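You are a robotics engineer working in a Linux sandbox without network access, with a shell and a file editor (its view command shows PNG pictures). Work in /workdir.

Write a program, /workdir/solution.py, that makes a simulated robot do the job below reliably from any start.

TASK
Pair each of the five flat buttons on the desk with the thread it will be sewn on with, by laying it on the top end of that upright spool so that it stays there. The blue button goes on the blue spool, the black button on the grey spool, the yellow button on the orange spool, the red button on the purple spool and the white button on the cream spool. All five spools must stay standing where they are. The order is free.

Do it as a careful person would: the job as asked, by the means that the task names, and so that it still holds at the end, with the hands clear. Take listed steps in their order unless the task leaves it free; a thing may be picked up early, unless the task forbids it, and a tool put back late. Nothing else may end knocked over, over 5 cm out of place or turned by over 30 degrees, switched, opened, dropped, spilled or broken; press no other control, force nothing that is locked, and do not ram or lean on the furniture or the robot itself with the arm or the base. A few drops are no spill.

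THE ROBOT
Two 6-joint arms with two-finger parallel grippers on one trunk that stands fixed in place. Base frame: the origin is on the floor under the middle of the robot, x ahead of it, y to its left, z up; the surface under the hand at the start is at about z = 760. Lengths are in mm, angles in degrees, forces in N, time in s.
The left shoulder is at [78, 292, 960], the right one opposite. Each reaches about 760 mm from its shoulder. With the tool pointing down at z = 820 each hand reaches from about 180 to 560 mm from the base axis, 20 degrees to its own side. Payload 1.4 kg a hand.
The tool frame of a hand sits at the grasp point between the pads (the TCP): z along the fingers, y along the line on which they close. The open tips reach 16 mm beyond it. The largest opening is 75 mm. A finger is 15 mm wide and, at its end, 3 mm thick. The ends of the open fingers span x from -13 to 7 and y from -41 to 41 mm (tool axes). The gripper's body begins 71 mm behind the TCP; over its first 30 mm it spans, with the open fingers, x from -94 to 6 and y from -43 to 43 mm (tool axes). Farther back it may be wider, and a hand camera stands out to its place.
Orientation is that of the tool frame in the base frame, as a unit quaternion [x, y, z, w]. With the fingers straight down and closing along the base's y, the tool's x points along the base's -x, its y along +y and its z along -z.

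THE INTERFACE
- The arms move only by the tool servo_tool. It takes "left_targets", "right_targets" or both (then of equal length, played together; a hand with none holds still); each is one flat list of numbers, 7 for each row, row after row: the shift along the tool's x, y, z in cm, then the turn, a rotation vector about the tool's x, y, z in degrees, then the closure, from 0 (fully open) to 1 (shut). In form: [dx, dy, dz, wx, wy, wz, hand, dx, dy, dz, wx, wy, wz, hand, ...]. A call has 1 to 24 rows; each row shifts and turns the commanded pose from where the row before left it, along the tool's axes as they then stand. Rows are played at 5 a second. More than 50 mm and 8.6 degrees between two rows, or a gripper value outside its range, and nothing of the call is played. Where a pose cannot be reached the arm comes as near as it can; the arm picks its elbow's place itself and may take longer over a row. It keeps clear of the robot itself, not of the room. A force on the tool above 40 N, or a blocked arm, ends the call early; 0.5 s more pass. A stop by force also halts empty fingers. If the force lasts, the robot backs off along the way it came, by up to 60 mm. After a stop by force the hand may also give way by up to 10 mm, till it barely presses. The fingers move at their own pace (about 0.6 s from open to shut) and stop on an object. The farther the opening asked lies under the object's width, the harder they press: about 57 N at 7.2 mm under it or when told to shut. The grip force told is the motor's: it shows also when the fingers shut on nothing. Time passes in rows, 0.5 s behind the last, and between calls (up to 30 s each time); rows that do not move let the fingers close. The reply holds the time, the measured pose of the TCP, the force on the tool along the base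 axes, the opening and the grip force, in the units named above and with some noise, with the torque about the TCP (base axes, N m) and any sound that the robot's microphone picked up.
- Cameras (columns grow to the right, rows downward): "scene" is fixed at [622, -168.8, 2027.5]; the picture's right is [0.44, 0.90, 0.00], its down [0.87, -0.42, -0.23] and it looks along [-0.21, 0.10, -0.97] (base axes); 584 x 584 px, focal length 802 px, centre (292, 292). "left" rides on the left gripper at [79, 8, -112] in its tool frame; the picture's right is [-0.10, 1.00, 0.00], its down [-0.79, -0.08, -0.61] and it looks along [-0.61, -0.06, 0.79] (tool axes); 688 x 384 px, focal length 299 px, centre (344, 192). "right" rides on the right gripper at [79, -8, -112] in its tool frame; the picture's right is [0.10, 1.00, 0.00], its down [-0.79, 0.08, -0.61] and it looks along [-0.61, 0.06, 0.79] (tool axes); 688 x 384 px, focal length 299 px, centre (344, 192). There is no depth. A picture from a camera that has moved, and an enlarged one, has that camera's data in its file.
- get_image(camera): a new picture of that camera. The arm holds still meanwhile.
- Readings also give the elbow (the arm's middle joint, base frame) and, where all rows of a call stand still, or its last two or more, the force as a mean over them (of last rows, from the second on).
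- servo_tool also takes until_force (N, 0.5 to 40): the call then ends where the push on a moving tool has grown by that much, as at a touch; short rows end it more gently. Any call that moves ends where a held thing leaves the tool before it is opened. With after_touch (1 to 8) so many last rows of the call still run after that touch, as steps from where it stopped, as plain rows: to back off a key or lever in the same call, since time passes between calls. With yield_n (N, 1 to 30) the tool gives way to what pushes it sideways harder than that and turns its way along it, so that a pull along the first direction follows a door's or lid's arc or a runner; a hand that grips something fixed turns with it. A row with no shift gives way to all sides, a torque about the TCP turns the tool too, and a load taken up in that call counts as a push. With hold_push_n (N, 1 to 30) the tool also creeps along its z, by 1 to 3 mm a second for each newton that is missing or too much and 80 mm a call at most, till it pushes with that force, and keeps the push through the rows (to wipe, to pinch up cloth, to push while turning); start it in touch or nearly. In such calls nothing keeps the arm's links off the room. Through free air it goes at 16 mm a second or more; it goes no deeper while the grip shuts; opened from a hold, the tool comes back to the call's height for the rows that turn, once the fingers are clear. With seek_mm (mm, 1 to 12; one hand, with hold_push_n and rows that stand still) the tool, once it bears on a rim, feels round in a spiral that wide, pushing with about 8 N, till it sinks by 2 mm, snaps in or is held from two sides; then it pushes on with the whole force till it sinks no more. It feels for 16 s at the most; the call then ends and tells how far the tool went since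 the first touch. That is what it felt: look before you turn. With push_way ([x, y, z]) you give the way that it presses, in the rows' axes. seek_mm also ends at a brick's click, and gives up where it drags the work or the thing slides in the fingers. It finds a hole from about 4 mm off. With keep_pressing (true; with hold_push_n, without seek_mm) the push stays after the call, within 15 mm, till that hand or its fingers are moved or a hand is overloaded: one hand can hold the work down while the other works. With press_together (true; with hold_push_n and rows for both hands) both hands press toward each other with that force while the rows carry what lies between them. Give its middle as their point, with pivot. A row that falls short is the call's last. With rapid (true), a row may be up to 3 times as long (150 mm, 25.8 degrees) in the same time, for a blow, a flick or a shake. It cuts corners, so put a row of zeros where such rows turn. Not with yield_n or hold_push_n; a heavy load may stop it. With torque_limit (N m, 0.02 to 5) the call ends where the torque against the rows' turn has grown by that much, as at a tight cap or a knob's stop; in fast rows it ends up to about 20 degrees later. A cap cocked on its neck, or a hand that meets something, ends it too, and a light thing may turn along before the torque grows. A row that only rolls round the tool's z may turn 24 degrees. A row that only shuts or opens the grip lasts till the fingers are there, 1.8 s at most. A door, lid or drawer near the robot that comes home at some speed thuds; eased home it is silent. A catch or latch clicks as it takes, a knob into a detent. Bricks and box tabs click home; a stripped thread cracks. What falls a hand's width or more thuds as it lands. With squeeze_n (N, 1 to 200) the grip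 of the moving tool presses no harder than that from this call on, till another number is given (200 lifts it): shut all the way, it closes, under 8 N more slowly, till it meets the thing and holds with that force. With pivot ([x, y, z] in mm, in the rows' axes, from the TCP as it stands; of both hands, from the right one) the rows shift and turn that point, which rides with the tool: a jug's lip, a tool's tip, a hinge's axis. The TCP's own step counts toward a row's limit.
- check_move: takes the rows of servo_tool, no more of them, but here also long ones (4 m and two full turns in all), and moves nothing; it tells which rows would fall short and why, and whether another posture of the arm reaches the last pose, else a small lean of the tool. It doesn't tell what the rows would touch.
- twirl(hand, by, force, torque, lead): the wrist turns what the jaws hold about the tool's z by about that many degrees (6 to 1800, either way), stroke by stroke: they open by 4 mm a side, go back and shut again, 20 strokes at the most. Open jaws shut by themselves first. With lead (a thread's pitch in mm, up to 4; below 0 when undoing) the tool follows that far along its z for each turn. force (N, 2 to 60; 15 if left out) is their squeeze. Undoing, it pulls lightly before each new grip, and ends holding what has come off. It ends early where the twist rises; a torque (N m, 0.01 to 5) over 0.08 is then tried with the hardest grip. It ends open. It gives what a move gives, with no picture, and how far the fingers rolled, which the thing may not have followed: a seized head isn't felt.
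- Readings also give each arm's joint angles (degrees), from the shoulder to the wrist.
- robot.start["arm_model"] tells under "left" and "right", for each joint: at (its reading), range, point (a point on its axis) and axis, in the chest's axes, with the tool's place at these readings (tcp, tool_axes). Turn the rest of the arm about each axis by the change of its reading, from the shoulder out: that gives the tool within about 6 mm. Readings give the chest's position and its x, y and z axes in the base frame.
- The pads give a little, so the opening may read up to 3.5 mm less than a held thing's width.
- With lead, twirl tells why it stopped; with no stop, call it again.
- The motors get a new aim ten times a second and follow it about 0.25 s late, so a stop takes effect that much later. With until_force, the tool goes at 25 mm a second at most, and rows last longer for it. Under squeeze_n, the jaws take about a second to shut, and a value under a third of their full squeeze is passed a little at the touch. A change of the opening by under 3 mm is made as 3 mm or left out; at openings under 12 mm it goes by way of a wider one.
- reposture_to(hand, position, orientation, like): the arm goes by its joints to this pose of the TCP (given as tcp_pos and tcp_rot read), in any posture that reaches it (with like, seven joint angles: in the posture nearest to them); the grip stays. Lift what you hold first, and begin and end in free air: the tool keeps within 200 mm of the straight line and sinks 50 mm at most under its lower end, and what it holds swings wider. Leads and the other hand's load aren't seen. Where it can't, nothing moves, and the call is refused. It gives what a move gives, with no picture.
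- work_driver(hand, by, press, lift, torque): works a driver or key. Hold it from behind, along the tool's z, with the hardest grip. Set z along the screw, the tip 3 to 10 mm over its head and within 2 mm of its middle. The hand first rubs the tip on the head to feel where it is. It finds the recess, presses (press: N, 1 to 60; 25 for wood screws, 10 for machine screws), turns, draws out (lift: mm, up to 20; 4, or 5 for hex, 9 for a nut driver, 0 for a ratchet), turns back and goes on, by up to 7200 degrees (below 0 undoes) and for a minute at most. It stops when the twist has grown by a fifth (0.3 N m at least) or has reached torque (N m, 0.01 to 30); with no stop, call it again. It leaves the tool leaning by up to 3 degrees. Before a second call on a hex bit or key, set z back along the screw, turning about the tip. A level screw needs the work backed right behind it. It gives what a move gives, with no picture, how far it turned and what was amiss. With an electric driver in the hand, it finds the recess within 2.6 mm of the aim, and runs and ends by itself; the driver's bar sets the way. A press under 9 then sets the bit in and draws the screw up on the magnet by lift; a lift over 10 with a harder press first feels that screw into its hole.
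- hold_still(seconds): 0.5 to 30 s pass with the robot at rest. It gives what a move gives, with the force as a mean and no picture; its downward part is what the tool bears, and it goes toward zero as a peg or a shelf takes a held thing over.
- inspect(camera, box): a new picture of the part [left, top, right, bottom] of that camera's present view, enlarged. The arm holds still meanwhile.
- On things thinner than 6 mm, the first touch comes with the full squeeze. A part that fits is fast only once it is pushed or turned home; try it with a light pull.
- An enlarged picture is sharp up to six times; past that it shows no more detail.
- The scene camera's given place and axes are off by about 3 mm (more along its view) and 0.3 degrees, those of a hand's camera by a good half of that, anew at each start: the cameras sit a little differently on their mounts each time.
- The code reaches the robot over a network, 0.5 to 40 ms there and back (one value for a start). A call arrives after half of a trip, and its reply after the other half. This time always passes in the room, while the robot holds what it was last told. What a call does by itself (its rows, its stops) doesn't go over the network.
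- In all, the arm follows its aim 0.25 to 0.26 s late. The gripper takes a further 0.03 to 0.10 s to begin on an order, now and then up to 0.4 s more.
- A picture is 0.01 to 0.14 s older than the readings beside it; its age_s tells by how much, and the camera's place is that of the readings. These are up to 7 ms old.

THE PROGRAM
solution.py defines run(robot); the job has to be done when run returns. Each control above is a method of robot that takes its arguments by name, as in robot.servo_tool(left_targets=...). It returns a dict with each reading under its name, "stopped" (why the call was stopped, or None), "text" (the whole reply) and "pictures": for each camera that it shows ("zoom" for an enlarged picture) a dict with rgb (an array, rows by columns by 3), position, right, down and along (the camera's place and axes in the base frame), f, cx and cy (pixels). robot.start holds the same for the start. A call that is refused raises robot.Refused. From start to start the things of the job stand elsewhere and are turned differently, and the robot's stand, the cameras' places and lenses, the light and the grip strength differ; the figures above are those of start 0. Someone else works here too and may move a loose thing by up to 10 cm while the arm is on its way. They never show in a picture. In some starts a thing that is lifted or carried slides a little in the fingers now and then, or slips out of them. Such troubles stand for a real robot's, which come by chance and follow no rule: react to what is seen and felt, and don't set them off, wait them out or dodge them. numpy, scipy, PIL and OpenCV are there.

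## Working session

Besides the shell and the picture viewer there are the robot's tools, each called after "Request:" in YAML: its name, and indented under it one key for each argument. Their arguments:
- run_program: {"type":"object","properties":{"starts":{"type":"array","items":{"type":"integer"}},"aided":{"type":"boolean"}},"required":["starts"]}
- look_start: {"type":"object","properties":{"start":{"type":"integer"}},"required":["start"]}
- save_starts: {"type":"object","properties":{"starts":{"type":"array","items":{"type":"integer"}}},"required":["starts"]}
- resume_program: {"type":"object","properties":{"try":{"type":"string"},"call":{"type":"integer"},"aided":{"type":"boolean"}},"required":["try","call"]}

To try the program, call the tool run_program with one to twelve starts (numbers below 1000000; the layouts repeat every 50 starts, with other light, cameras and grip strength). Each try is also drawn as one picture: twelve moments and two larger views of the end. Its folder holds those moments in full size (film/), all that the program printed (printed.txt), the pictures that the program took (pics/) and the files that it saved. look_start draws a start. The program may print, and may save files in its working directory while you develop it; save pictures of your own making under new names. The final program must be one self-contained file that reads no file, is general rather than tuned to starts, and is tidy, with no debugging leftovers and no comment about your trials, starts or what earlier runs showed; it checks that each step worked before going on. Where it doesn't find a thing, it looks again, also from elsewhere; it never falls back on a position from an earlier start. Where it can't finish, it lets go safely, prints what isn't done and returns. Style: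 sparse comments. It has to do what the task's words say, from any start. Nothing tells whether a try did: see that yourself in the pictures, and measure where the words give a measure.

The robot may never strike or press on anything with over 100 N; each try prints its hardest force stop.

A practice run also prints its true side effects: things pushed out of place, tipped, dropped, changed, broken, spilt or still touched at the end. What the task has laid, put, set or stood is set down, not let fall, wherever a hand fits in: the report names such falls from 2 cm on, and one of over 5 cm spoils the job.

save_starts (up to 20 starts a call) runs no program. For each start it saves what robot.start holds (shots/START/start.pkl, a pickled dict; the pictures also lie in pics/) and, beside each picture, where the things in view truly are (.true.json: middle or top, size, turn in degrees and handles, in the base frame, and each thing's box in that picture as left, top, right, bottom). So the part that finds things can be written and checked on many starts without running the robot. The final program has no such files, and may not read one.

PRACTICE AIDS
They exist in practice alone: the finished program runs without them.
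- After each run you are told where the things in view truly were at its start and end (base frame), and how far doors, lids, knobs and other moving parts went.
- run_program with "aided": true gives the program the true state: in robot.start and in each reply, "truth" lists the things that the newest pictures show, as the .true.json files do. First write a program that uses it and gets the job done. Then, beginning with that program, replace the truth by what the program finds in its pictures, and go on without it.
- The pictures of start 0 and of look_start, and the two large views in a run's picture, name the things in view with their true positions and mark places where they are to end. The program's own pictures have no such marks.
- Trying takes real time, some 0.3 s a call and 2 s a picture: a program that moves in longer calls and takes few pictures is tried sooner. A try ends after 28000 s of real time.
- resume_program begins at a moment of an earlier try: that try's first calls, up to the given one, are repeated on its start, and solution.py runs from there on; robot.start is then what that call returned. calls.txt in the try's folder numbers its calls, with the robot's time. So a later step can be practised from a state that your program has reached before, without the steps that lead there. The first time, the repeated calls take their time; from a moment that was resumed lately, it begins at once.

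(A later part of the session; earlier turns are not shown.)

View /workdir/v/a.png

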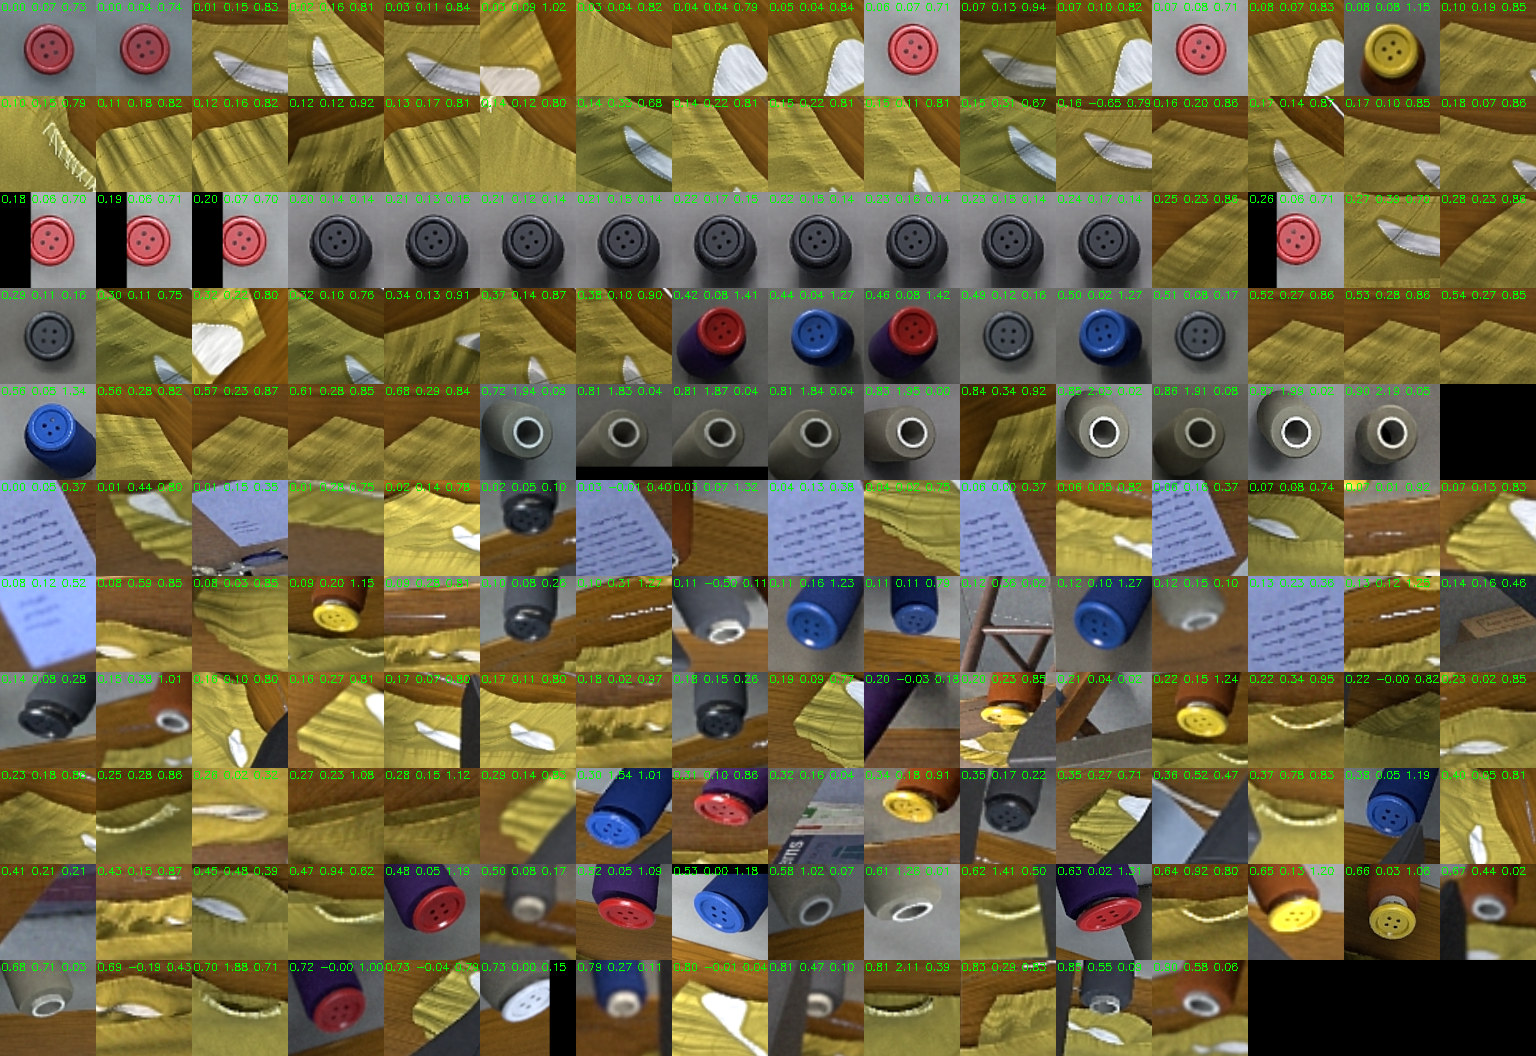

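```bash
cd /workdir && for s in 4 16; do echo == $s; grep -n "PLAN\|SURVEY\|^[a-z!]\|LOOKFAIL" runs/010_start$s/log.txt | grep -v "^[0-9]*:left\|^[0-9]*:right" | cut -c1-175 | head -42; done
```

```text
== 4
14:SURVEY lost {('button', 'blue')} paired [] real 24
23:PLAN blue right 30 -24 real 32
30:PLAN blue right 30 -33 real 35
73:   #14 LOOKFAIL ('button', 'blue') button [ 638.1 -415.9  747.3] lean[ 1.6 -0.6] sup[35] vis[100] m0.27 col[-48 -10 -28]
90:   #19 LOOKFAIL ('spool', 'blue') spool [ 473.3 -237.5  817.9] lean[0.1 0. ] sup[  0   0 100  93] vis[ 0  0 80 50] m0.26 col[-164  -20  -71]
97:   #21 LOOKFAIL ('button', 'black') button [ 623.9 -408.6  757.3] lean[ 2.7 -1.5] sup[45] vis[100] m0.29 col[-81  -7  -1]
98:   #22 LOOKFAIL ('button', 'white') button [ 618.9 -128.5  762. ] lean[-0.8 -2. ] sup[51] vis[100] m0.29 col[-5  0  2]
99:   #23 LOOKFAIL ('button', 'blue') button [700.4 -48.5 735. ] lean[-1.8 -1.3] sup[56] vis[100] m0.26 col[ 59  -6 -42]
100:the blue spool is not where it was; coming in again
117:   #26 LOOKFAIL ('button', 'black') button [ 635.  -413.7  749.3] lean[ 2.5 -0.1] sup[39] vis[100] m0.26 col[-50 -11 -31]
156:SURVEY lost set() paired ['blue'] real 141
157:PLAN black right 18 22 real 141
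164:PLAN black right 18 22 real 147
205:   #44 LOOKFAIL ('spool', 'blue') spool [ 452.5 -224.2  845.2] lean[-0.4  0.3] sup[52 37 52 21] vis[100 100  55 100] m0.22 col[ 11 -51 -67]
206:   #45 LOOKFAIL ('button', 'white') button [ 676.7 -235.5  811.1] lean[-0.7  0.5] sup[51] vis[100] m0.27 col[2 0 2]
207:   #46 LOOKFAIL ('button', 'blue') button [ 657.9 -257.3  769.7] lean[-3.  -1.7] sup[46] vis[100] m0.36 col[110 -10 -78]
244:SURVEY lost {('button', 'blue'), ('button', 'black')} paired [] real 212
245:PLAN yellow right 18 36 real 212
256:   #55 LOOKFAIL ('button', 'red') button [396.1 111.4 763.1] lean[-0.   0.3] sup[100] vis[100] m0.69 col[ 20 140  -5]
257:PLAN yellow right 18 36 real 219
266:   #57 LOOKFAIL ('button', 'red') button [398.4 111.3 762.4] lean[1.2 0.8] sup[100] vis[100] m0.66 col[ 19 132  -6]
303:   #66 LOOKFAIL ('button', 'white') button [ 643.8 -181.4  756. ] lean[-0.2  0.3] sup[51] vis[100] m0.25 col[-20  -1  -1]
304:   #67 LOOKFAIL ('button', 'yellow') button [ 604.2 -101.7  774.8] lean[ 0.5 -0.3] sup[35] vis[100] m0.24 col[-11   2  20]
340:SURVEY lost {('button', 'yellow'), ('button', 'black')} paired ['blue'] real 296
341:PLAN red right 42 0 real 298
350:   #76 LOOKFAIL ('button', 'blue') button [ 711.9 -222.2  784.3] lean[ 0.3 -1.4] sup[53] vis[100] m0.36 col[ 99 -11 -75]
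351:   #77 LOOKFAIL ('button', 'white') button [ 744.9 -248.4  794.3] lean[-0.2  0.4] sup[32] vis[100] m0.20 col[-51  29  74]
352:   #78 LOOKFAIL ('button', 'red') button [ 608.7 -110.4  766.8] lean[0.2 0.3] sup[42] vis[100] m0.24 col[-5  1  5]
353:   #79 LOOKFAIL ('button', 'black') button [ 615.3 -192.   777.9] lean[ 1.2 -1.3] sup[48] vis[100] m0.29 col[-22   0   1]
354:   #80 LOOKFAIL ('button', 'red') button [ 685.5 -279.8  750.4] lean[-1.6 -2. ] sup[42] vis[100] m0.19 col[-15   4  44]
361:   #82 LOOKFAIL ('button', 'blue') button [ 703.8 -225.6  788.8] lean[-2.  -1.7] sup[42] vis[100] m0.34 col[102 -11 -77]
362:   #83 LOOKFAIL ('button', 'red') button [ 622.6 -185.8  771.1] lean[ 1.2 -0. ] sup[48] vis[100] m0.29 col[-21   0   1]
363:   #84 LOOKFAIL ('button', 'black') button [ 790.8 -252.8  754.2] lean[-0.1  1.6] sup[48] vis[100] m0.19 col[-3  0  1]
364:   #85 LOOKFAIL ('button', 'white') button [ 614.5 -103.2  760.2] lean[-2.6 -1.3] sup[48] vis[100] m0.25 col[-5  1  8]
365:   #86 LOOKFAIL ('button', 'yellow') button [ 664.9 -261.7  762.4] lean[-5.5 -1.4] sup[59] vis[100] m0.36 col[102 -10 -80]
366:red button: the red button is not where it was
377:SURVEY lost {('button', 'yellow'), ('button', 'black')} paired ['blue'] real 336
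378:PLAN white left 30 -27 real 336
386:   #88 LOOKFAIL ('button', 'red') button [398.3 113.5 763.2] lean[0.  0.1] sup[100] vis[100] m0.68 col[ 19 134  -6]
387:PLAN white left 30 -27 real 342
396:   #90 LOOKFAIL ('button', 'black') button [466.6 150.9 766.3] lean[ 0.5 -1.2] sup[43] vis[100] m0.24 col[-158   35  -77]
399:   #91 LOOKFAIL ('button', 'red') button [397.8 114.  762.9] lean[-1.8 -0.3] sup[98] vis[100] m0.63 col[ 16 141  -5]
== 16
13:SURVEY lost {('button', 'black')} paired [] real 22
14:PLAN blue right 12 1 real 22
23:PLAN blue right 12 1 real 27
36:   #5 LOOKFAIL ('button', 'blue') button [ 476.  -194.5  754.7] lean[-0.1  0. ] sup[0] vis[100] m0.05 col[-8  0  1]
41:   #7 LOOKFAIL ('button', 'blue') button [ 504.7 -262.   761.7] lean[-0.2  0.1] sup[14] vis[100] m0.11 col[ 30 -57 -66]
42:blue button: the blue button is not where it was
56:SURVEY lost {('button', 'black')} paired [] real 59
62:PLAN black right 18 19 real 64
69:PLAN black right 18 19 real 67
122:   #20 LOOKFAIL ('button', 'blue') button [ 712.9 -252.6  768. ] lean[-2.8 -1.9] sup[53] vis[100] m0.35 col[113 -10 -79]
123:   #21 LOOKFAIL ('button', 'white') button [ 671.  -144.9  757. ] lean[-0.5 -0.6] sup[42] vis[100] m0.23 col[3 1 2]
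169:SURVEY lost {('button', 'red'), ('button', 'black')} paired [] real 145
170:PLAN yellow left 30 -25 real 147
177:PLAN yellow left 30 -25 real 153
239:   #47 LOOKFAIL ('button', 'yellow') button [581.9  50.2 823.1] lean[ 0.1 -0.4] sup[98] vis[100] m0.70 col[ 95 -27  18]
246:   #49 LOOKFAIL ('button', 'white') button [581.5  51.3 821.5] lean[-0.1 -0.1] sup[100] vis[100] m0.71 col[ 97 -26  18]
247:   #50 LOOKFAIL ('button', 'yellow') button [737.1 -21.8 734.8] lean[ 0.4 -1.6] sup[39] vis[100] m0.26 col[-48   4  17]
248:yellow button: the yellow button is not where it was
259:SURVEY lost {('spool', 'orange'), ('button', 'black')} paired [] real 227
260:PLAN red left 18 5 real 227
266:PLAN red left 18 5 real 231
339:SURVEY lost {('spool', 'orange'), ('button', 'red'), ('button', 'black'), ('spool', 'purple')} paired ['red'] real 297
340:PLAN white left 36 36 real 298
345:PLAN white left 36 36 real 303
428:SURVEY lost {('button', 'white'), ('spool', 'orange'), ('button', 'black')} paired ['red'] real 375
429:PLAN blue right 12 -21 real 375
435:PLAN blue right 12 -21 real 379
443:   #89 LOOKFAIL ('button', 'white') button [ 701.  -169.7  755. ] lean[0.8 0.9] sup[50] vis[100] m0.26 col[-26  -1  -1]
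444:   #90 LOOKFAIL ('button', 'black') button [ 724.5 -167.6  739.8] lean[-0.  -0.7] sup[50] vis[100] m0.27 col[-24  -1  -2]
481:   #100 LOOKFAIL ('button', 'white') button [ 734.9 -268.6  746.6] lean[-0.5 -1. ] sup[39] vis[90] m0.21 col[ 32 -11  -7]
482:   #101 LOOKFAIL ('button', 'red') button [ 654.8 -101.3  776. ] lean[-0.3 -0.4] sup[40] vis[100] m0.27 col[-6  1 10]
521:SURVEY lost {('button', 'white'), ('spool', 'orange'), ('button', 'red'), ('button', 'black'), ('spool', 'purple')} paired ['blue', 'red'] real 457
533:SURVEY lost {('button', 'white'), ('spool', 'orange'), ('button', 'red'), ('button', 'black'), ('spool', 'purple')} paired ['blue', 'red'] real 484
540:PLAN yellow left 24 -31 real 493
546:   #114 LOOKFAIL ('button', 'yellow') button [581.4  47.7 780. ] lean[-0.1 -0.1] sup[10] vis[100] m0.12 col[27 55 79]
550:yellow button: the yellow button is not where it was
558:SURVEY lost {('spool', 'orange'), ('button', 'red'), ('spool', 'cream'), ('button', 'black'), ('spool', 'purple')} paired ['blue', 'red'] real 524
569:SURVEY lost {('spool', 'orange'), ('button', 'red'), ('spool', 'cream'), ('button', 'black'), ('spool', 'purple')} paired ['blue', 'red'] real 546
576:   #118 LOOKFAIL ('button', 'white') button [ 716.  -272.3  784.3] lean[0.7 1.6] sup[48] vis[100] m0.22 col[7 0 2]
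577:   #119 LOOKFAIL ('button', 'black') button [657.8 -11.2 787.4] lean[-1.2 -1.8] sup[43] vis[100] m0.29 col[-26   3  11]
591:SURVEY lost {('button', 'white'), ('spool', 'orange'), ('button', 'red'), ('button', 'black'), ('spool', 'purple')} paired ['blue'] real 585
596:   #122 LOOKFAIL ('spool', 'purple') spool [516.4 188.2 817.8] lean[-1.1 -3.2] sup[27 20 84 31] vis[100 100 100 100] m0.29 col[ 27 125  -9]
```

```bash
cd /workdir && for s in 1; do echo == $s; grep -n "PLAN\|SURVEY\|^[a-z!]\|HELD\|gap " runs/010_start$s/log.txt | grep -v "^[0-9]*:left\|^[0-9]*:right" | cut -c1-165 | head -90; done
```

```text
== 1
13:SURVEY lost set() paired [] real 18
14:PLAN blue right 30 4 real 19
20:PLAN blue right 30 4 real 24
53:  gap 0 -> 20.5 force 21.1 
54:   #8 HELD slid=False [ 1.3  0.6 12.9] axis[-29.3   0.1 -49.2] fit[ 1.1  0.4 13. ] [-29.9  -0.2] open 20.5 sup0.89 m0.43
56:   #9 HELD slid=False [ 0.9  0.6 13.2] axis[-28.5  -0.3 -49.7] fit[ 0.6  0.7 14.5] [-26.8  -1.3] open 20.5 sup0.81 m0.57
65:   #12 HELD slid=False [ 0.9  0.6 13.2] axis[-28.5  -0.3 -49.7] fit[-0.4  0.7 16. ] [-26.3  -1. ] open 20.5 sup0.75 m0.57
71:   #14 HELD slid=False [ 0.9  0.6 13.2] axis[-28.5  -0.3 -49.7] fit[-0.2  0.6 15.8] [-26.2  -1.5] open 20.5 sup0.81 m0.57
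83:   #17 HELD slid=False [ 0.9  0.6 13.2] axis[-28.5  -0.3 -49.7] fit[-0.2  0.7 15.7] [-25.7  -1.4] open 20.5 sup0.81 m0.50
84:  gap 40.0 -> 40.3 force 0.1 
101:SURVEY lost {('button', 'blue')} paired [] real 85
102:PLAN black right 12 12 real 85
107:PLAN black right 12 12 real 90
135:  gap 0 -> 20.5 force 20.4 
136:   #25 HELD slid=True [ 2.7  0.5 11.7] axis[ -6.8  -0.9 -56.9] fit[ 2.7  0.5 11.7] [-6.8 -0.9] open 20.5 sup0.78 m0.38
138:   #26 HELD slid=False [ 2.7  0.5 11.2] axis[ -8.2  -0.5 -56.7] fit[ 2.9  0.4 11. ] [-11.4   0.1] open 20.5 sup0.94 m0.62
146:   #29 HELD slid=False [ 2.9  0.4 10.9] axis[ -9.1  -0.1 -56.6] fit[ 3.4  0.3 10. ] [-11.4   0.8] open 20.5 sup0.84 m0.50
152:   #31 HELD slid=False [ 3.   0.4 10.6] axis[ -9.8   0.2 -56.4] fit[ 3.3  0.3 10.1] [-11.5   0.9] open 20.5 sup0.94 m0.56
164:   #34 HELD slid=False [ 3.3  0.6 10.3] axis[-10.1   0.2 -56.4] fit[3.7 0.3 9.7] [-10.6   0.3] open 20.5 sup0.86 m0.46
165:  gap 40.0 -> 39.4 force 0.1 
181:SURVEY lost {('button', 'blue'), ('button', 'black')} paired [] real 150
182:PLAN yellow right 30 16 real 151
190:PLAN yellow right 30 16 real 158
225:  gap 0 -> 20.1 force 26.1 
226:   #43 HELD slid=True [2.7 0.2 9.2] axis[-31.5   0.6 -47.9] fit[2.7 0.2 9.2] [-31.5   0.6] open 20.1 sup0.86 m0.48
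227:!!!! servo_tool t: 115.1
245:yellow button: the right arm was stopped: stopped in row 5 (right hand): the held thing left the tool; the commanded pose is now the measured one
246:  gap 34.0 -> 33.5 force 0.1 
258:SURVEY lost {('button', 'blue'), ('button', 'black')} paired [] real 196
259:PLAN red left 18 -21 real 197
264:PLAN red left 18 -21 real 201
294:  gap 0 -> 20.5 force 21.8 
295:   #50 HELD slid=True [ 7.  -2.4 16.4] axis[-19.1   0.3 -54. ] fit[ 7.  -2.4 16.4] [-19.1   0.3] open 20.5 sup0.98 m0.51
297:   #51 HELD slid=False [ 7.1 -2.2 16.3] axis[-18.7   0.3 -54.2] fit[ 6.8 -2.4 16.6] [-17.7   0.3] open 20.5 sup1.00 m0.69
304:   #53 HELD slid=True [ 7.2 -2.3 15.5] axis[-17.3  -0.5 -54.6] fit[ 7.2 -2.3 15.5] [-17.3  -0.5] open 20.5 sup0.94 m0.55
305:the button has slid in the fingers; coming in again
312:   #55 HELD slid=False [ 7.  -2.4 15.4] axis[-17.2  -0.5 -54.7] fit[ 7.  -2.3 15.8] [-16.8  -0.3] open 20.5 sup0.94 m0.56
318:   #57 HELD slid=True [ 7.1 -2.3 15.8] axis[-16.9  -0.3 -54.8] fit[ 7.1 -2.3 15.8] [-16.9  -0.3] open 20.5 sup0.91 m0.61
319:the button has slid in the fingers; coming in again
327:   #59 HELD slid=False [ 6.9 -2.3 15.8] axis[-16.8  -0.3 -54.8] fit[ 6.9 -2.4 16. ] [-16.7  -0.5] open 20.5 sup0.95 m0.56
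333:   #61 HELD slid=False [ 6.9 -2.3 15.8] axis[-16.8  -0.3 -54.8] fit[ 7.  -2.3 15.9] [-16.8  -0.2] open 20.5 sup0.94 m0.60
350:   #65 HELD slid=False [ 7.  -2.4 15.8] axis[-17.1  -0.  -54.7] fit[ 7.1 -2.4 15.9] [-17.9   0.7] open 20.5 sup0.97 m0.61
351:  gap 40.0 -> 40.3 force 0.1 
365:SURVEY lost {('button', 'blue'), ('button', 'red'), ('spool', 'purple'), ('button', 'black')} paired ['red'] real 283
366:PLAN white left 12 -3 real 283
370:PLAN white left 18 -3 real 287
402:  gap 0 -> 20.5 force 21.9 
403:   #74 HELD slid=True [ 3.6 -2.3 16.4] axis[-17.8   0.7 -54.4] fit[ 3.6 -2.3 16.4] [-17.8   0.7] open 20.5 sup0.91 m0.51
405:   #75 HELD slid=False [ 3.7 -2.4 16.4] axis[-18.3   0.6 -54.3] fit[ 3.5 -2.3 16.7] [-19.4   0. ] open 20.5 sup0.91 m0.52
411:   #77 HELD slid=False [ 3.6 -2.4 16.6] axis[-17.8   0.5 -54.5] fit[ 3.4 -2.3 17. ] [-16.5   0.4] open 20.5 sup0.92 m0.62
417:   #79 HELD slid=False [ 3.6 -2.4 16.7] axis[-17.5   0.5 -54.6] fit[ 3.5 -2.3 16.7] [-16.7   0.3] open 20.5 sup0.91 m0.62
423:the cream spool is not where it was; coming in again
433:   #84 HELD slid=False [ 3.8 -2.6 16.9] axis[-17.3   0.4 -54.6] fit[ 3.5 -2.3 16.8] [-16.7   0.4] open 20.5 sup0.91 m0.63
443:   #87 HELD slid=False [ 3.3 -2.4 16.6] axis[-17.    0.4 -54.7] fit[ 3.4 -2.3 16.8] [-16.7   0.3] open 20.8 sup0.94 m0.64
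460:   #91 HELD slid=False [ 3.4 -2.3 16.5] axis[-17.2   0.3 -54.6] fit[ 3.7 -2.2 16.2] [-17.7   0.2] open 20.8 sup0.89 m0.64
461:  gap 40.0 -> 39.7 force 0.0 
474:SURVEY lost {('button', 'blue'), ('button', 'red'), ('spool', 'purple'), ('button', 'black')} paired ['red', 'white'] real 380
531:SURVEY lost {('button', 'blue'), ('button', 'red'), ('spool', 'purple'), ('button', 'black')} paired ['red'] real 444
551:SURVEY lost {('button', 'blue'), ('button', 'red'), ('spool', 'cream'), ('spool', 'purple'), ('button', 'black')} paired ['red'] real 472
552:PLAN yellow right 30 16 real 473
558:PLAN yellow right 30 16 real 480
592:  gap 0 -> 20.5 force 21.0 
593:   #116 HELD slid=True [ 2.2  0.5 11.3] axis[-30.3  -0.2 -48.7] fit[ 2.2  0.5 11.3] [-30.3  -0.2] open 20.5 sup0.91 m0.51
595:   #117 HELD slid=False [ 2.2  0.5 11.3] axis[-30.3  -0.2 -48.7] fit[ 5.5 -0.   6.4] [-29.4   0.1] open 20.5 sup0.75 m0.50
601:   #119 HELD slid=False [ 3.3  0.2 10.4] axis[-30.4  -0.1 -48.6] fit[3.1 0.2 9.9] [-30.4   0.2] open 20.5 sup0.80 m0.43
607:   #121 HELD slid=True [ 4.1 -0.2  8.6] axis[-30.2  -1.5 -48.7] fit[ 4.1 -0.2  8.6] [-30.2  -1.5] open 20.5 sup0.81 m0.43
608:the button has slid in the fingers; coming in again
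614:   #123 HELD slid=False [ 3.8 -0.1  8.9] axis[-30.3  -1.  -48.7] fit[3.1 0.2 9.8] [-30.4   0.1] open 20.5 sup0.81 m0.45
620:   #125 HELD slid=False [ 3.8 -0.1  8.9] axis[-30.3  -1.  -48.7] fit[ 1.2  0.7 13.6] [-27.1  -1. ] open 20.5 sup0.77 m0.47
640:   #130 HELD slid=False [ 3.6 -0.   9.1] axis[-30.3  -0.5 -48.6] fit[3.3 0.2 9.4] [-30.3   0.5] open 20.5 sup0.75 m0.42
641:  gap 40.0 -> 40.3 force 0.0 
649:yellow button: the yellow button is not where it was
657:SURVEY lost {('button', 'blue'), ('button', 'red'), ('spool', 'cream'), ('spool', 'purple'), ('button', 'yellow'), ('button', 'black')} paired ['red'] real 569
730:SURVEY lost {('button', 'blue'), ('button', 'red'), ('spool', 'purple'), ('button', 'black')} paired ['red'] real 657
742:PLAN blue right 12 28 real 665
749:PLAN blue right 12 28 real 670
792:  gap 0 -> 0.0 force 1.7 
793:blue button: the fingers hold no button
794:  gap 34.0 -> 34.1 force 0.1 
803:SURVEY lost {('button', 'blue'), ('button', 'red'), ('spool', 'cream'), ('spool', 'purple'), ('button', 'black')} paired ['red'] real 707
821:SURVEY lost {('button', 'blue'), ('button', 'red'), ('spool', 'cream'), ('spool', 'purple'), ('button', 'black')} paired ['red'] real 732
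822:PLAN yellow left 42 -20 real 733
834:PLAN yellow left 42 -12 real 745
844:yellow button: the left arm cannot reach [592. -51. 888.]
853:SURVEY lost {('button', 'blue'), ('button', 'red'), ('spool', 'cream'), ('spool', 'purple'), ('button', 'black')} paired ['red'] real 769
916:SURVEY lost {('button', 'blue'), ('button', 'red'), ('spool', 'cream'), ('spool', 'purple'), ('button', 'yellow'), ('button', 'black')} paired ['yellow', 'red'] 
931:SURVEY lost {('button', 'blue'), ('button', 'red'), ('spool', 'cream'), ('spool', 'purple'), ('button', 'yellow'), ('button', 'black')} paired ['red'] real 853
945:SURVEY lost {('button', 'blue'), ('button', 'red'), ('spool', 'purple'), ('button', 'black')} paired ['red'] real 874
946:PLAN yellow left 42 -20 real 875
955:PLAN yellow left 42 -20 real 885
```

```bash
cd /workdir && ls && cat mk.sh && cat src/a_head.py src/b_vision.py
```

```text
an.py
an2.py
cal.pkl
cal.py
dbg.py
ds.py
dv.py
e1.py
e2.py
e3.py
e4.py
e5.py
f0.pkl
f1.pkl
fit0.py
kin.py
ld.py
lg.py
mk.sh
mont.py
pics
runs
sg.pkl
shots
show.py
solution.py
src
start0
t1.py
t10.py
t11.py
t12.py
t13.py
t14.py
t15.py
t2.py
t3.py
t4.py
t5.py
t6.py
t7.py
t8.py
t9.py
v
vv.py
xlib.py
z.pkl
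cd /workdir; cat src/*.py "$@" > solution.py; python -c "import solution"
"""Lay each button on the top end of its spool.

The scene camera maps the desk. A hand's camera then measures, against that map, where the
hand truly is, and guides the last millimetres. Lengths are in mm, angles in degrees.
"""
from dataclasses import dataclass

import cv2
import numpy as np
from scipy.optimize import linear_sum_assignment
from scipy.spatial.transform import Rotation

PAIRS = {"blue": "blue", "black": "grey", "yellow": "orange", "red": "purple", "white": "cream"}

# Brightness, redness and yellowness against the grey desk, as logarithms.
COLOURS = {
    ("button", "blue"): (0.1, -0.6, -0.65), ("spool", "blue"): (-0.35, -0.3, -0.7),
    ("button", "black"): (-0.6, -0.07, -0.13), ("spool", "grey"): (-0.45, -0.05, -0.1),
    ("button", "yellow"): (0.4, 0.14, 0.9), ("spool", "orange"): (-0.1, 0.55, 0.55),
    ("button", "red"): (0.0, 0.9, -0.04), ("spool", "purple"): (-0.45, 0.3, -0.7),
    ("button", "white"): (0.5, -0.03, -0.06), ("spool", "cream"): (-0.08, 0.01, 0.09),
}

UP = np.array([0.0, 0.0, 1.0])
DESK = 760.0
BUTTON_RADIUS, BUTTON_HALF = 10.7, 1.9
SPOOL_RADIUS, SPOOL_HEIGHT = 12.5, 58.0
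# A button's place is its middle, a spool's the middle of its top end.
LEVEL = {"button": DESK + BUTTON_HALF, "spool": DESK + SPOOL_HEIGHT}
LAID = LEVEL["spool"] + BUTTON_HALF
WORK_AREA = np.array([[190.0, -480.0], [700.0, 480.0]])

# Outlines: circles as (radius, height), +1 / -1 if paler / darker inside, number of edge samples.
RIM = ([(9.4, -1.9), (10.73, -1.0), (10.6, 0.0), (10.14, 1.0), (9.2, 1.9)], 0, 64)
CORE = ([(6.81, 0.0), (6.81, -3.06)], 1, 48)
BORE = ([(5.46, 0.0)], -1, 24)
SHOULDER = ([(11.25, -3.48)], 0, 32)
THREAD = ([(11.25, -3.48), (12.47, -6.1), (12.47, -52.2), (11.07, -54.9)], 0, 96)
SHAPE = {"button": [RIM], "spool": [CORE, BORE, THREAD, SHOULDER]}

# Corners in the tool frame; a finger's y counts outward from its pad.
FINGER_END = np.array([[6, 0, 16], [6, 3, 16], [-4, 3, 16], [-4, 0, 16],
                       [6, 0, -10], [6, 7, -10], [-31, 7, -10], [-31, 0, -10]], float)
FINGER_ROOT = np.vstack([FINGER_END[4:], [[6, 0, -60], [6, 25, -60], [-83, 25, -60], [-83, 0, -60]]])
PALM = np.array([[x, y, z] for z in (-62, -100) for x in (-94, 6) for y in (-55, 55)], float)
CAMERA = np.array([[x, y, z] for x, z in ((6, -95), (100, -92), (118, -118)) for y in (-32, 32)], float)
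FULL_OPENING, PICK_GAP, RELEASE_GAP = 75.0, 34.0, 40.0
TRAVEL_HEIGHT = LAID + 42
SQUEEZE = 25
TRIES = 6


class Setback(Exception):
    """A step did not work out; the job goes on from a new look at the desk."""


def unit(v):
    return v / np.linalg.norm(v, axis=-1, keepdims=True)


def turn(vector):
    return Rotation.from_rotvec(vector, degrees=True).as_matrix()


def turn_of(matrix):
    return Rotation.from_matrix(matrix).as_rotvec(degrees=True)


def turn_between(a, b):
    axis = np.cross(a, b)
    sine = np.linalg.norm(axis)
    return axis / max(sine, 1e-9) * np.degrees(np.arctan2(sine, a @ b))


def lean(axis):
    return np.linalg.norm(turn_between(axis, UP))


def across(axis):
    a = unit(np.cross([0, 1, 0] if abs(axis[1]) < 0.8 else [1, 0, 0], axis))
    return a, np.cross(axis, a)


def apart(a, b):
    return np.linalg.norm((np.asarray(a)[..., :2] - np.asarray(b)[..., :2]), axis=-1)


def square(place, half):
    return np.array([place[:2] - half, place[:2] + half])


def turned_points(circles, place, axis):
    a, b = across(axis)
    angle = np.linspace(0, 2 * np.pi, 72, endpoint=False)[:, None]
    ring = np.cos(angle) * a + np.sin(angle) * b
    return np.concatenate([place + r * ring + h * axis for r, h in circles])


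class View:
    """A picture, its camera's pose, and a mask of what stands in front of the desk's things."""

    def __init__(self, picture):
        self.rgb = np.asarray(picture["rgb"], np.float32)
        self.eye = np.array(picture["position"], float)
        u, _, vt = np.linalg.svd(np.array([picture[k] for k in ("right", "down", "along")], float))
        self.axes = u @ vt
        self.f = picture["f"]
        self.centre = np.array([picture["cx"], picture["cy"]]) - 0.5
        self.size = np.array(self.rgb.shape[1::-1])
        self.hidden = np.zeros(self.rgb.shape[:2], np.uint8)
        self.blurred = {0: self.rgb}

    def displace(self, rotation, about, shift):
        self.eye = about + rotation @ (self.eye - about) + shift
        self.axes = self.axes @ rotation.T

    def project(self, points):
        d = (points - self.eye) @ self.axes.T
        return self.centre + self.f * d[..., :2] / np.maximum(d[..., 2:], 1.0)

    def scale(self, point):
        return self.f / max((point - self.eye) @ self.axes[2], 1.0)

    def on_level(self, point, z):
        return self.eye + (point - self.eye) * (z - self.eye[2]) / (point[2] - self.eye[2])

    def footprint(self, z, area):
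        """The part of an area at height z that the picture shows, or None."""
        x, y = (np.arange(area[0][i], area[1][i] + 8, 8) for i in (0, 1))
        grid = np.stack(np.broadcast_arrays(x[None, :], y[:, None], z), axis=-1)
        shown = grid[self.shows(self.project(grid))][:, :2]
        return np.array([shown.min(axis=0) - 8, shown.max(axis=0) + 8]) if len(shown) else None

    def sample(self, pixels, blur=0):
        if blur not in self.blurred:
            self.blurred[blur] = cv2.GaussianBlur(self.rgb, (0, 0), blur)
        pixels = pixels.astype(np.float32)
        return cv2.remap(self.blurred[blur], pixels[..., 0], pixels[..., 1], cv2.INTER_LINEAR,
                         borderMode=cv2.BORDER_REPLICATE)

    def hide(self, points, margin):
        hull = cv2.convexHull(np.int32(np.clip(self.project(points), -2e4, 2e4)))
        cv2.fillConvexPoly(self.hidden, hull, 1)
        width = 2 * margin * self.scale(points[0])
        cv2.polylines(self.hidden, [hull], True, 1, int(np.clip(width, 1, 100)))

    def shows(self, pixels, border=3):
        inside = np.all((pixels > border) & (pixels < self.size - 1 - border), axis=-1)
        at = np.clip(pixels, 0, self.size - 1).round().astype(int)
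        return inside & (self.hidden[at[..., 1], at[..., 0]] == 0)


@dataclass
class Sighting:
    kind: str
    place: np.ndarray
    axis: np.ndarray
    spread: np.ndarray  # covariance of the place and of the axis' two tilts
    support: np.ndarray  # for each outline, the share of its visible part that lies on an edge
    visible: np.ndarray
    merit: float
    scale: float
    colour: np.ndarray = None
    level: float = None  # the height at which it must be

    @property
    def sound(self):
        if self.kind == "button":
            return self.visible[0] > 0.5 and self.support[0] > 0.65 and self.merit > 0.33 * self.visible[0]
        return self.visible[2] > 0.3 and self.support[2] > 0.55 and (self.support[0] > 0.5 or self.visible[0] < 0.5)


def along_path(view, corners, count, closed=True):
    """Points spread evenly over a path in the picture, and the path's normals there."""
    if closed:
        corners = np.vstack([corners, corners[:1]])
    pixels = view.project(corners)
    steps = np.diff(pixels, axis=0)
    length = np.r_[0, np.cumsum(np.linalg.norm(steps, axis=1))]
    at = (np.arange(count) + 0.5) * length[-1] / count
    points = np.stack([np.interp(at, length, corners[:, i]) for i in range(3)], axis=1)
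    tangent = unit(steps[np.searchsorted(length, at) - 1])
    return points, tangent[:, ::-1] * [1, -1]


def silhouettes(view, shape, place, axis):
    for circles, sign, count in shape:
        points = turned_points(circles, place, axis)
        pixels = view.project(points)
        hull = cv2.convexHull(np.float32(pixels - pixels.mean(axis=0)), returnPoints=False)[:, 0]
        yield *along_path(view, points[hull], count), sign


def find_edges(view, pixels, normals, reach, sign):
    """Offset and strength of the likeliest edge along each normal."""
    blur = float(np.clip(round(reach / 2) / 2, 0.5, 4))
    offsets = np.linspace(-reach, reach, 33)
    step = offsets[1] - offsets[0]
    half = max(step, 0.6)
    out, side = normals[:, None], normals[:, None, ::-1] * [1, -1]
    line = pixels[:, None] + offsets[:, None] * out
    rise = sum(view.sample(line + s * side - half * out, blur) - view.sample(line + s * side + half * out, blur)
               for s in (-1.2 * blur, 0, 1.2 * blur))
    rise *= 0.42 * np.hypot(blur, 0.6 * half) / half
    # Shadows change the brightness alone, so a change of hue counts for more.
    strength = np.sqrt(rise.mean(axis=2) ** 2 + 4 * rise.var(axis=2))
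    if sign:
        strength *= sign * rise[..., 1:].sum(axis=2) > 0
    mid = strength[:, 1:-1]
    merit = (mid >= strength[:, :-2]) * (mid > strength[:, 2:]) * mid / (mid + 12)
    merit *= np.exp(-2 * (offsets[1:-1] / reach) ** 2)
    rows, best = np.arange(len(pixels)), merit.argmax(axis=1) + 1
    a, b, c = (strength[rows, best + i] for i in (-1, 0, 1))
    fine = np.clip((a - c) / (2 * np.minimum(a - 2 * b + c, -1e-6)), -0.5, 0.5)
    return offsets[best] + step * fine, b * (merit.max(axis=1) > 0)


def fit_outlines(view, kind, outlines, place, axis, tilt_doubt, search):
    """Shifts and tilts a model until its outlines lie on the picture's edges."""
    first_place, first_axis = place, axis
    prior = np.diag([30.0 ** -2] * 3 + [tilt_doubt ** -2] * 2)
    for round_, width in enumerate(np.maximum(search * np.array([1, 1, 0.7, 0.5, 0.3, 0, 0]), 0.7)):
        scale = view.scale(place)
        reach = max(width * scale, 2.0)
        a, b = across(axis)
        slopes, misses, strengths, seen = [], [], [], []
        for points, normals, sign in outlines(place, axis):
            pixels = view.project(points)
            miss, strength = find_edges(view, pixels, normals, reach, sign)
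            motions = [*np.eye(3), *(np.cross(np.radians(w), points - place) for w in (a, b))]
            slopes.append(np.stack([((view.project(points + 0.1 * m) - pixels) * normals).sum(axis=1) * 10
                                    for m in motions], axis=1))
            seen.append(view.shows(pixels))
            misses.append(miss)
            strengths.append(seen[-1] * strength)
        slope, miss, strength = map(np.concatenate, (slopes, misses, strengths))
        weight = strength ** 2 / (strength ** 2 + 36)
        noise = max(reach / 5, 0.4)
        back = turn_between(axis, first_axis)
        pull = prior @ np.r_[first_place - place, back @ a, back @ b]
        step = np.zeros(5)
        for _ in range(5):
            w = weight / (1 + ((miss - slope @ step) / noise) ** 2) ** (1 if round_ < 3 else 2) / (2 * noise) ** 2
            information = slope.T @ (slope * w[:, None]) + prior
            step = np.linalg.solve(information, slope.T @ (w * miss) + pull)
        place, axis = place + step[:3], turn(step[3] * a + step[4] * b) @ axis
    close = max(0.2 * scale, 0.85)
    support = [np.sum((np.abs(m - s @ step) < close) & (e > 3)) / max(v.sum(), 1)
               for s, m, e, v in zip(slopes, misses, strengths, seen)]
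    merit = np.mean(strength / (strength + 15) / (1 + ((miss - slope @ step) / close) ** 2))
    return Sighting(kind, place, axis, np.linalg.inv(information), np.array(support),
                    np.array([v.mean() for v in seen]), merit, scale)


def best_overlay(view, kind, place, axis, reach, depth):
    """Tries the outline at each shift within reach and each range within a share; returns the best place."""
    scale, centre = view.scale(place), view.project(place)
    pitch = max((0.3 if kind == "button" else 0.45) * scale, 0.7)
    samples = [((pixel - centre) / pitch, round(np.arctan2(normal[1], normal[0]) * 12 / np.pi), sign)
               for points, normals, sign in silhouettes(view, SHAPE[kind], place, axis)
               for pixel, normal in zip(view.project(points), normals)]
    offsets = np.array([sample[0] for sample in samples])
    n, extent = int(reach * scale / pitch) + 1, np.abs(offsets).max()
    border = int(extent * (1 + depth)) + 2
    cells = np.arange(-n - border, n + border + 1) * pitch
    pixels = centre + np.stack(np.meshgrid(cells, cells), axis=-1)
    patch, shown = view.sample(pixels, float(np.clip(round(1.2 * pitch) / 2, 0.5, 4))), view.shows(pixels)
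    gx, gy = (cv2.Sobel(patch, -1, *d) / 4 for d in ((1, 0), (0, 1)))
    mix = np.float32(4 / 3 * np.eye(3) - 1 / 3)  # the same weighting of hue as in find_edges
    xx, yy, xy = (((a @ mix) * b).sum(axis=2) for a, b in ((gx, gx), (gy, gy), (gx, gy)))
    edge = np.sqrt(xx + yy)
    edge = edge / (edge + 12) / (xx + yy + 1e-3) ** 2
    responses = {}
    for way, sign in {sample[1:] for sample in samples}:
        c, s = np.float32([np.cos(way * np.pi / 12), np.sin(way * np.pi / 12)])
        response = edge * (c * c * xx + 2 * c * s * xy + s * s * yy) ** 2
        if sign:
            response *= sign * (c * gx[..., 1:] + s * gy[..., 1:]).sum(axis=2) < 0
        responses[way, sign] = np.where(shown, response, 0.15)
    best = -1, place
    for size in np.linspace(1 - depth, 1 + depth, 2 * int(depth * extent / 1.5) + 3):
        corners = np.round(offsets * size).astype(int) + border
        score = sum(responses[sample[1:]][y:y + 2 * n + 1, x:x + 2 * n + 1] for (x, y), sample in zip(corners, samples))
        if score.max() > best[0]:
            row, column = np.unravel_index(score.argmax(), score.shape)
            moved = place + np.array([column - n, row - n]) @ view.axes[:2] * pitch / scale
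            best = score.max(), view.eye + (moved - view.eye) / size
    return best[1]


def measure(view, kind, place, axis=UP, reach=3.0, depth=0.08, tilt_doubt=4.0):
    """The best fit of a button or spool near a given place."""
    def outlines(p, a):
        return silhouettes(view, SHAPE[kind], p, a)

    place = best_overlay(view, kind, place, axis, reach, depth)
    return fit_outlines(view, kind, outlines, place, axis, tilt_doubt, 1.0 if kind == "button" else 2.0)


def circle_kernel(radius, pitch, width):
    n = int((radius + 3 * width) / pitch)
    y, x = np.mgrid[-n:n + 1, -n:n + 1].astype(np.float32) * pitch
    kernel = np.exp(-0.5 * ((np.hypot(x, y) - radius) / width) ** 2)
    return kernel / kernel.sum(), np.arctan2(y, x)


def candidates(view, kind, z, area, most):
    """Places at height z that look round like a button, or like a spool's pale core."""
    def correlate(image, kernel):
        return cv2.filter2D(image, -1, kernel, borderType=cv2.BORDER_CONSTANT)

    area = view.footprint(z, area)
    if area is None:
        return []
    pitch = 0.5 if kind == "spool" else 0.8
    x, y = (np.arange(area[0][i], area[1][i], pitch) for i in (0, 1))
    grid = np.stack(np.broadcast_arrays(x[None, :], y[:, None], z), axis=-1)
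    pixels = view.project(grid)
    shown = view.shows(pixels)
    blur = min(round(view.scale(grid.mean(axis=(0, 1))) * pitch) / 2, 3)
    plan = cv2.GaussianBlur(view.sample(pixels, blur), (0, 0), 0.8)
    gx, gy = (cv2.Sobel(plan, -1, *d) * shown[..., None] / (8 * pitch) for d in ((1, 0), (0, 1)))
    sizes, scores = (0.9, 1.0, 1.12), []
    if kind == "spool":
        gx, gy = gx[..., 1:].mean(axis=2), gy[..., 1:].mean(axis=2)
        norm = 2 * (np.hypot(gx, gy) + 2)
        for size in sizes:
            rings = [(sign, *circle_kernel(r * size, pitch, 0.45)) for r, sign in ((5.0, 1), (7.2, -1))]
            scores.append(sum(sign * (correlate(gx / norm, k * np.cos(t)) + correlate(gy / norm, k * np.sin(t)))
                              for sign, k, t in rings))
    else:
        xx, yy, xy = ((a * b).mean(axis=2) for a, b in ((gx, gx), (gy, gy), (gx, gy)))
        norm = xx + yy + 3
        for size in sizes:
            k, t = circle_kernel(11 * size, pitch, 0.6)
            scores.append(correlate((xx - yy) / norm, k * np.cos(2 * t)) + correlate(2 * xy / norm, k * np.sin(2 * t)))
    score = np.max(scores, axis=0)
    found = []
    while len(found) < most and score.max() > (0.27 if kind == "spool" else 0.4):
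        row, column = np.unravel_index(score.argmax(), score.shape)
        found.append(grid[row, column])
        cv2.circle(score, (int(column), int(row)), int(10 / pitch), 0, -1)
    return found
```

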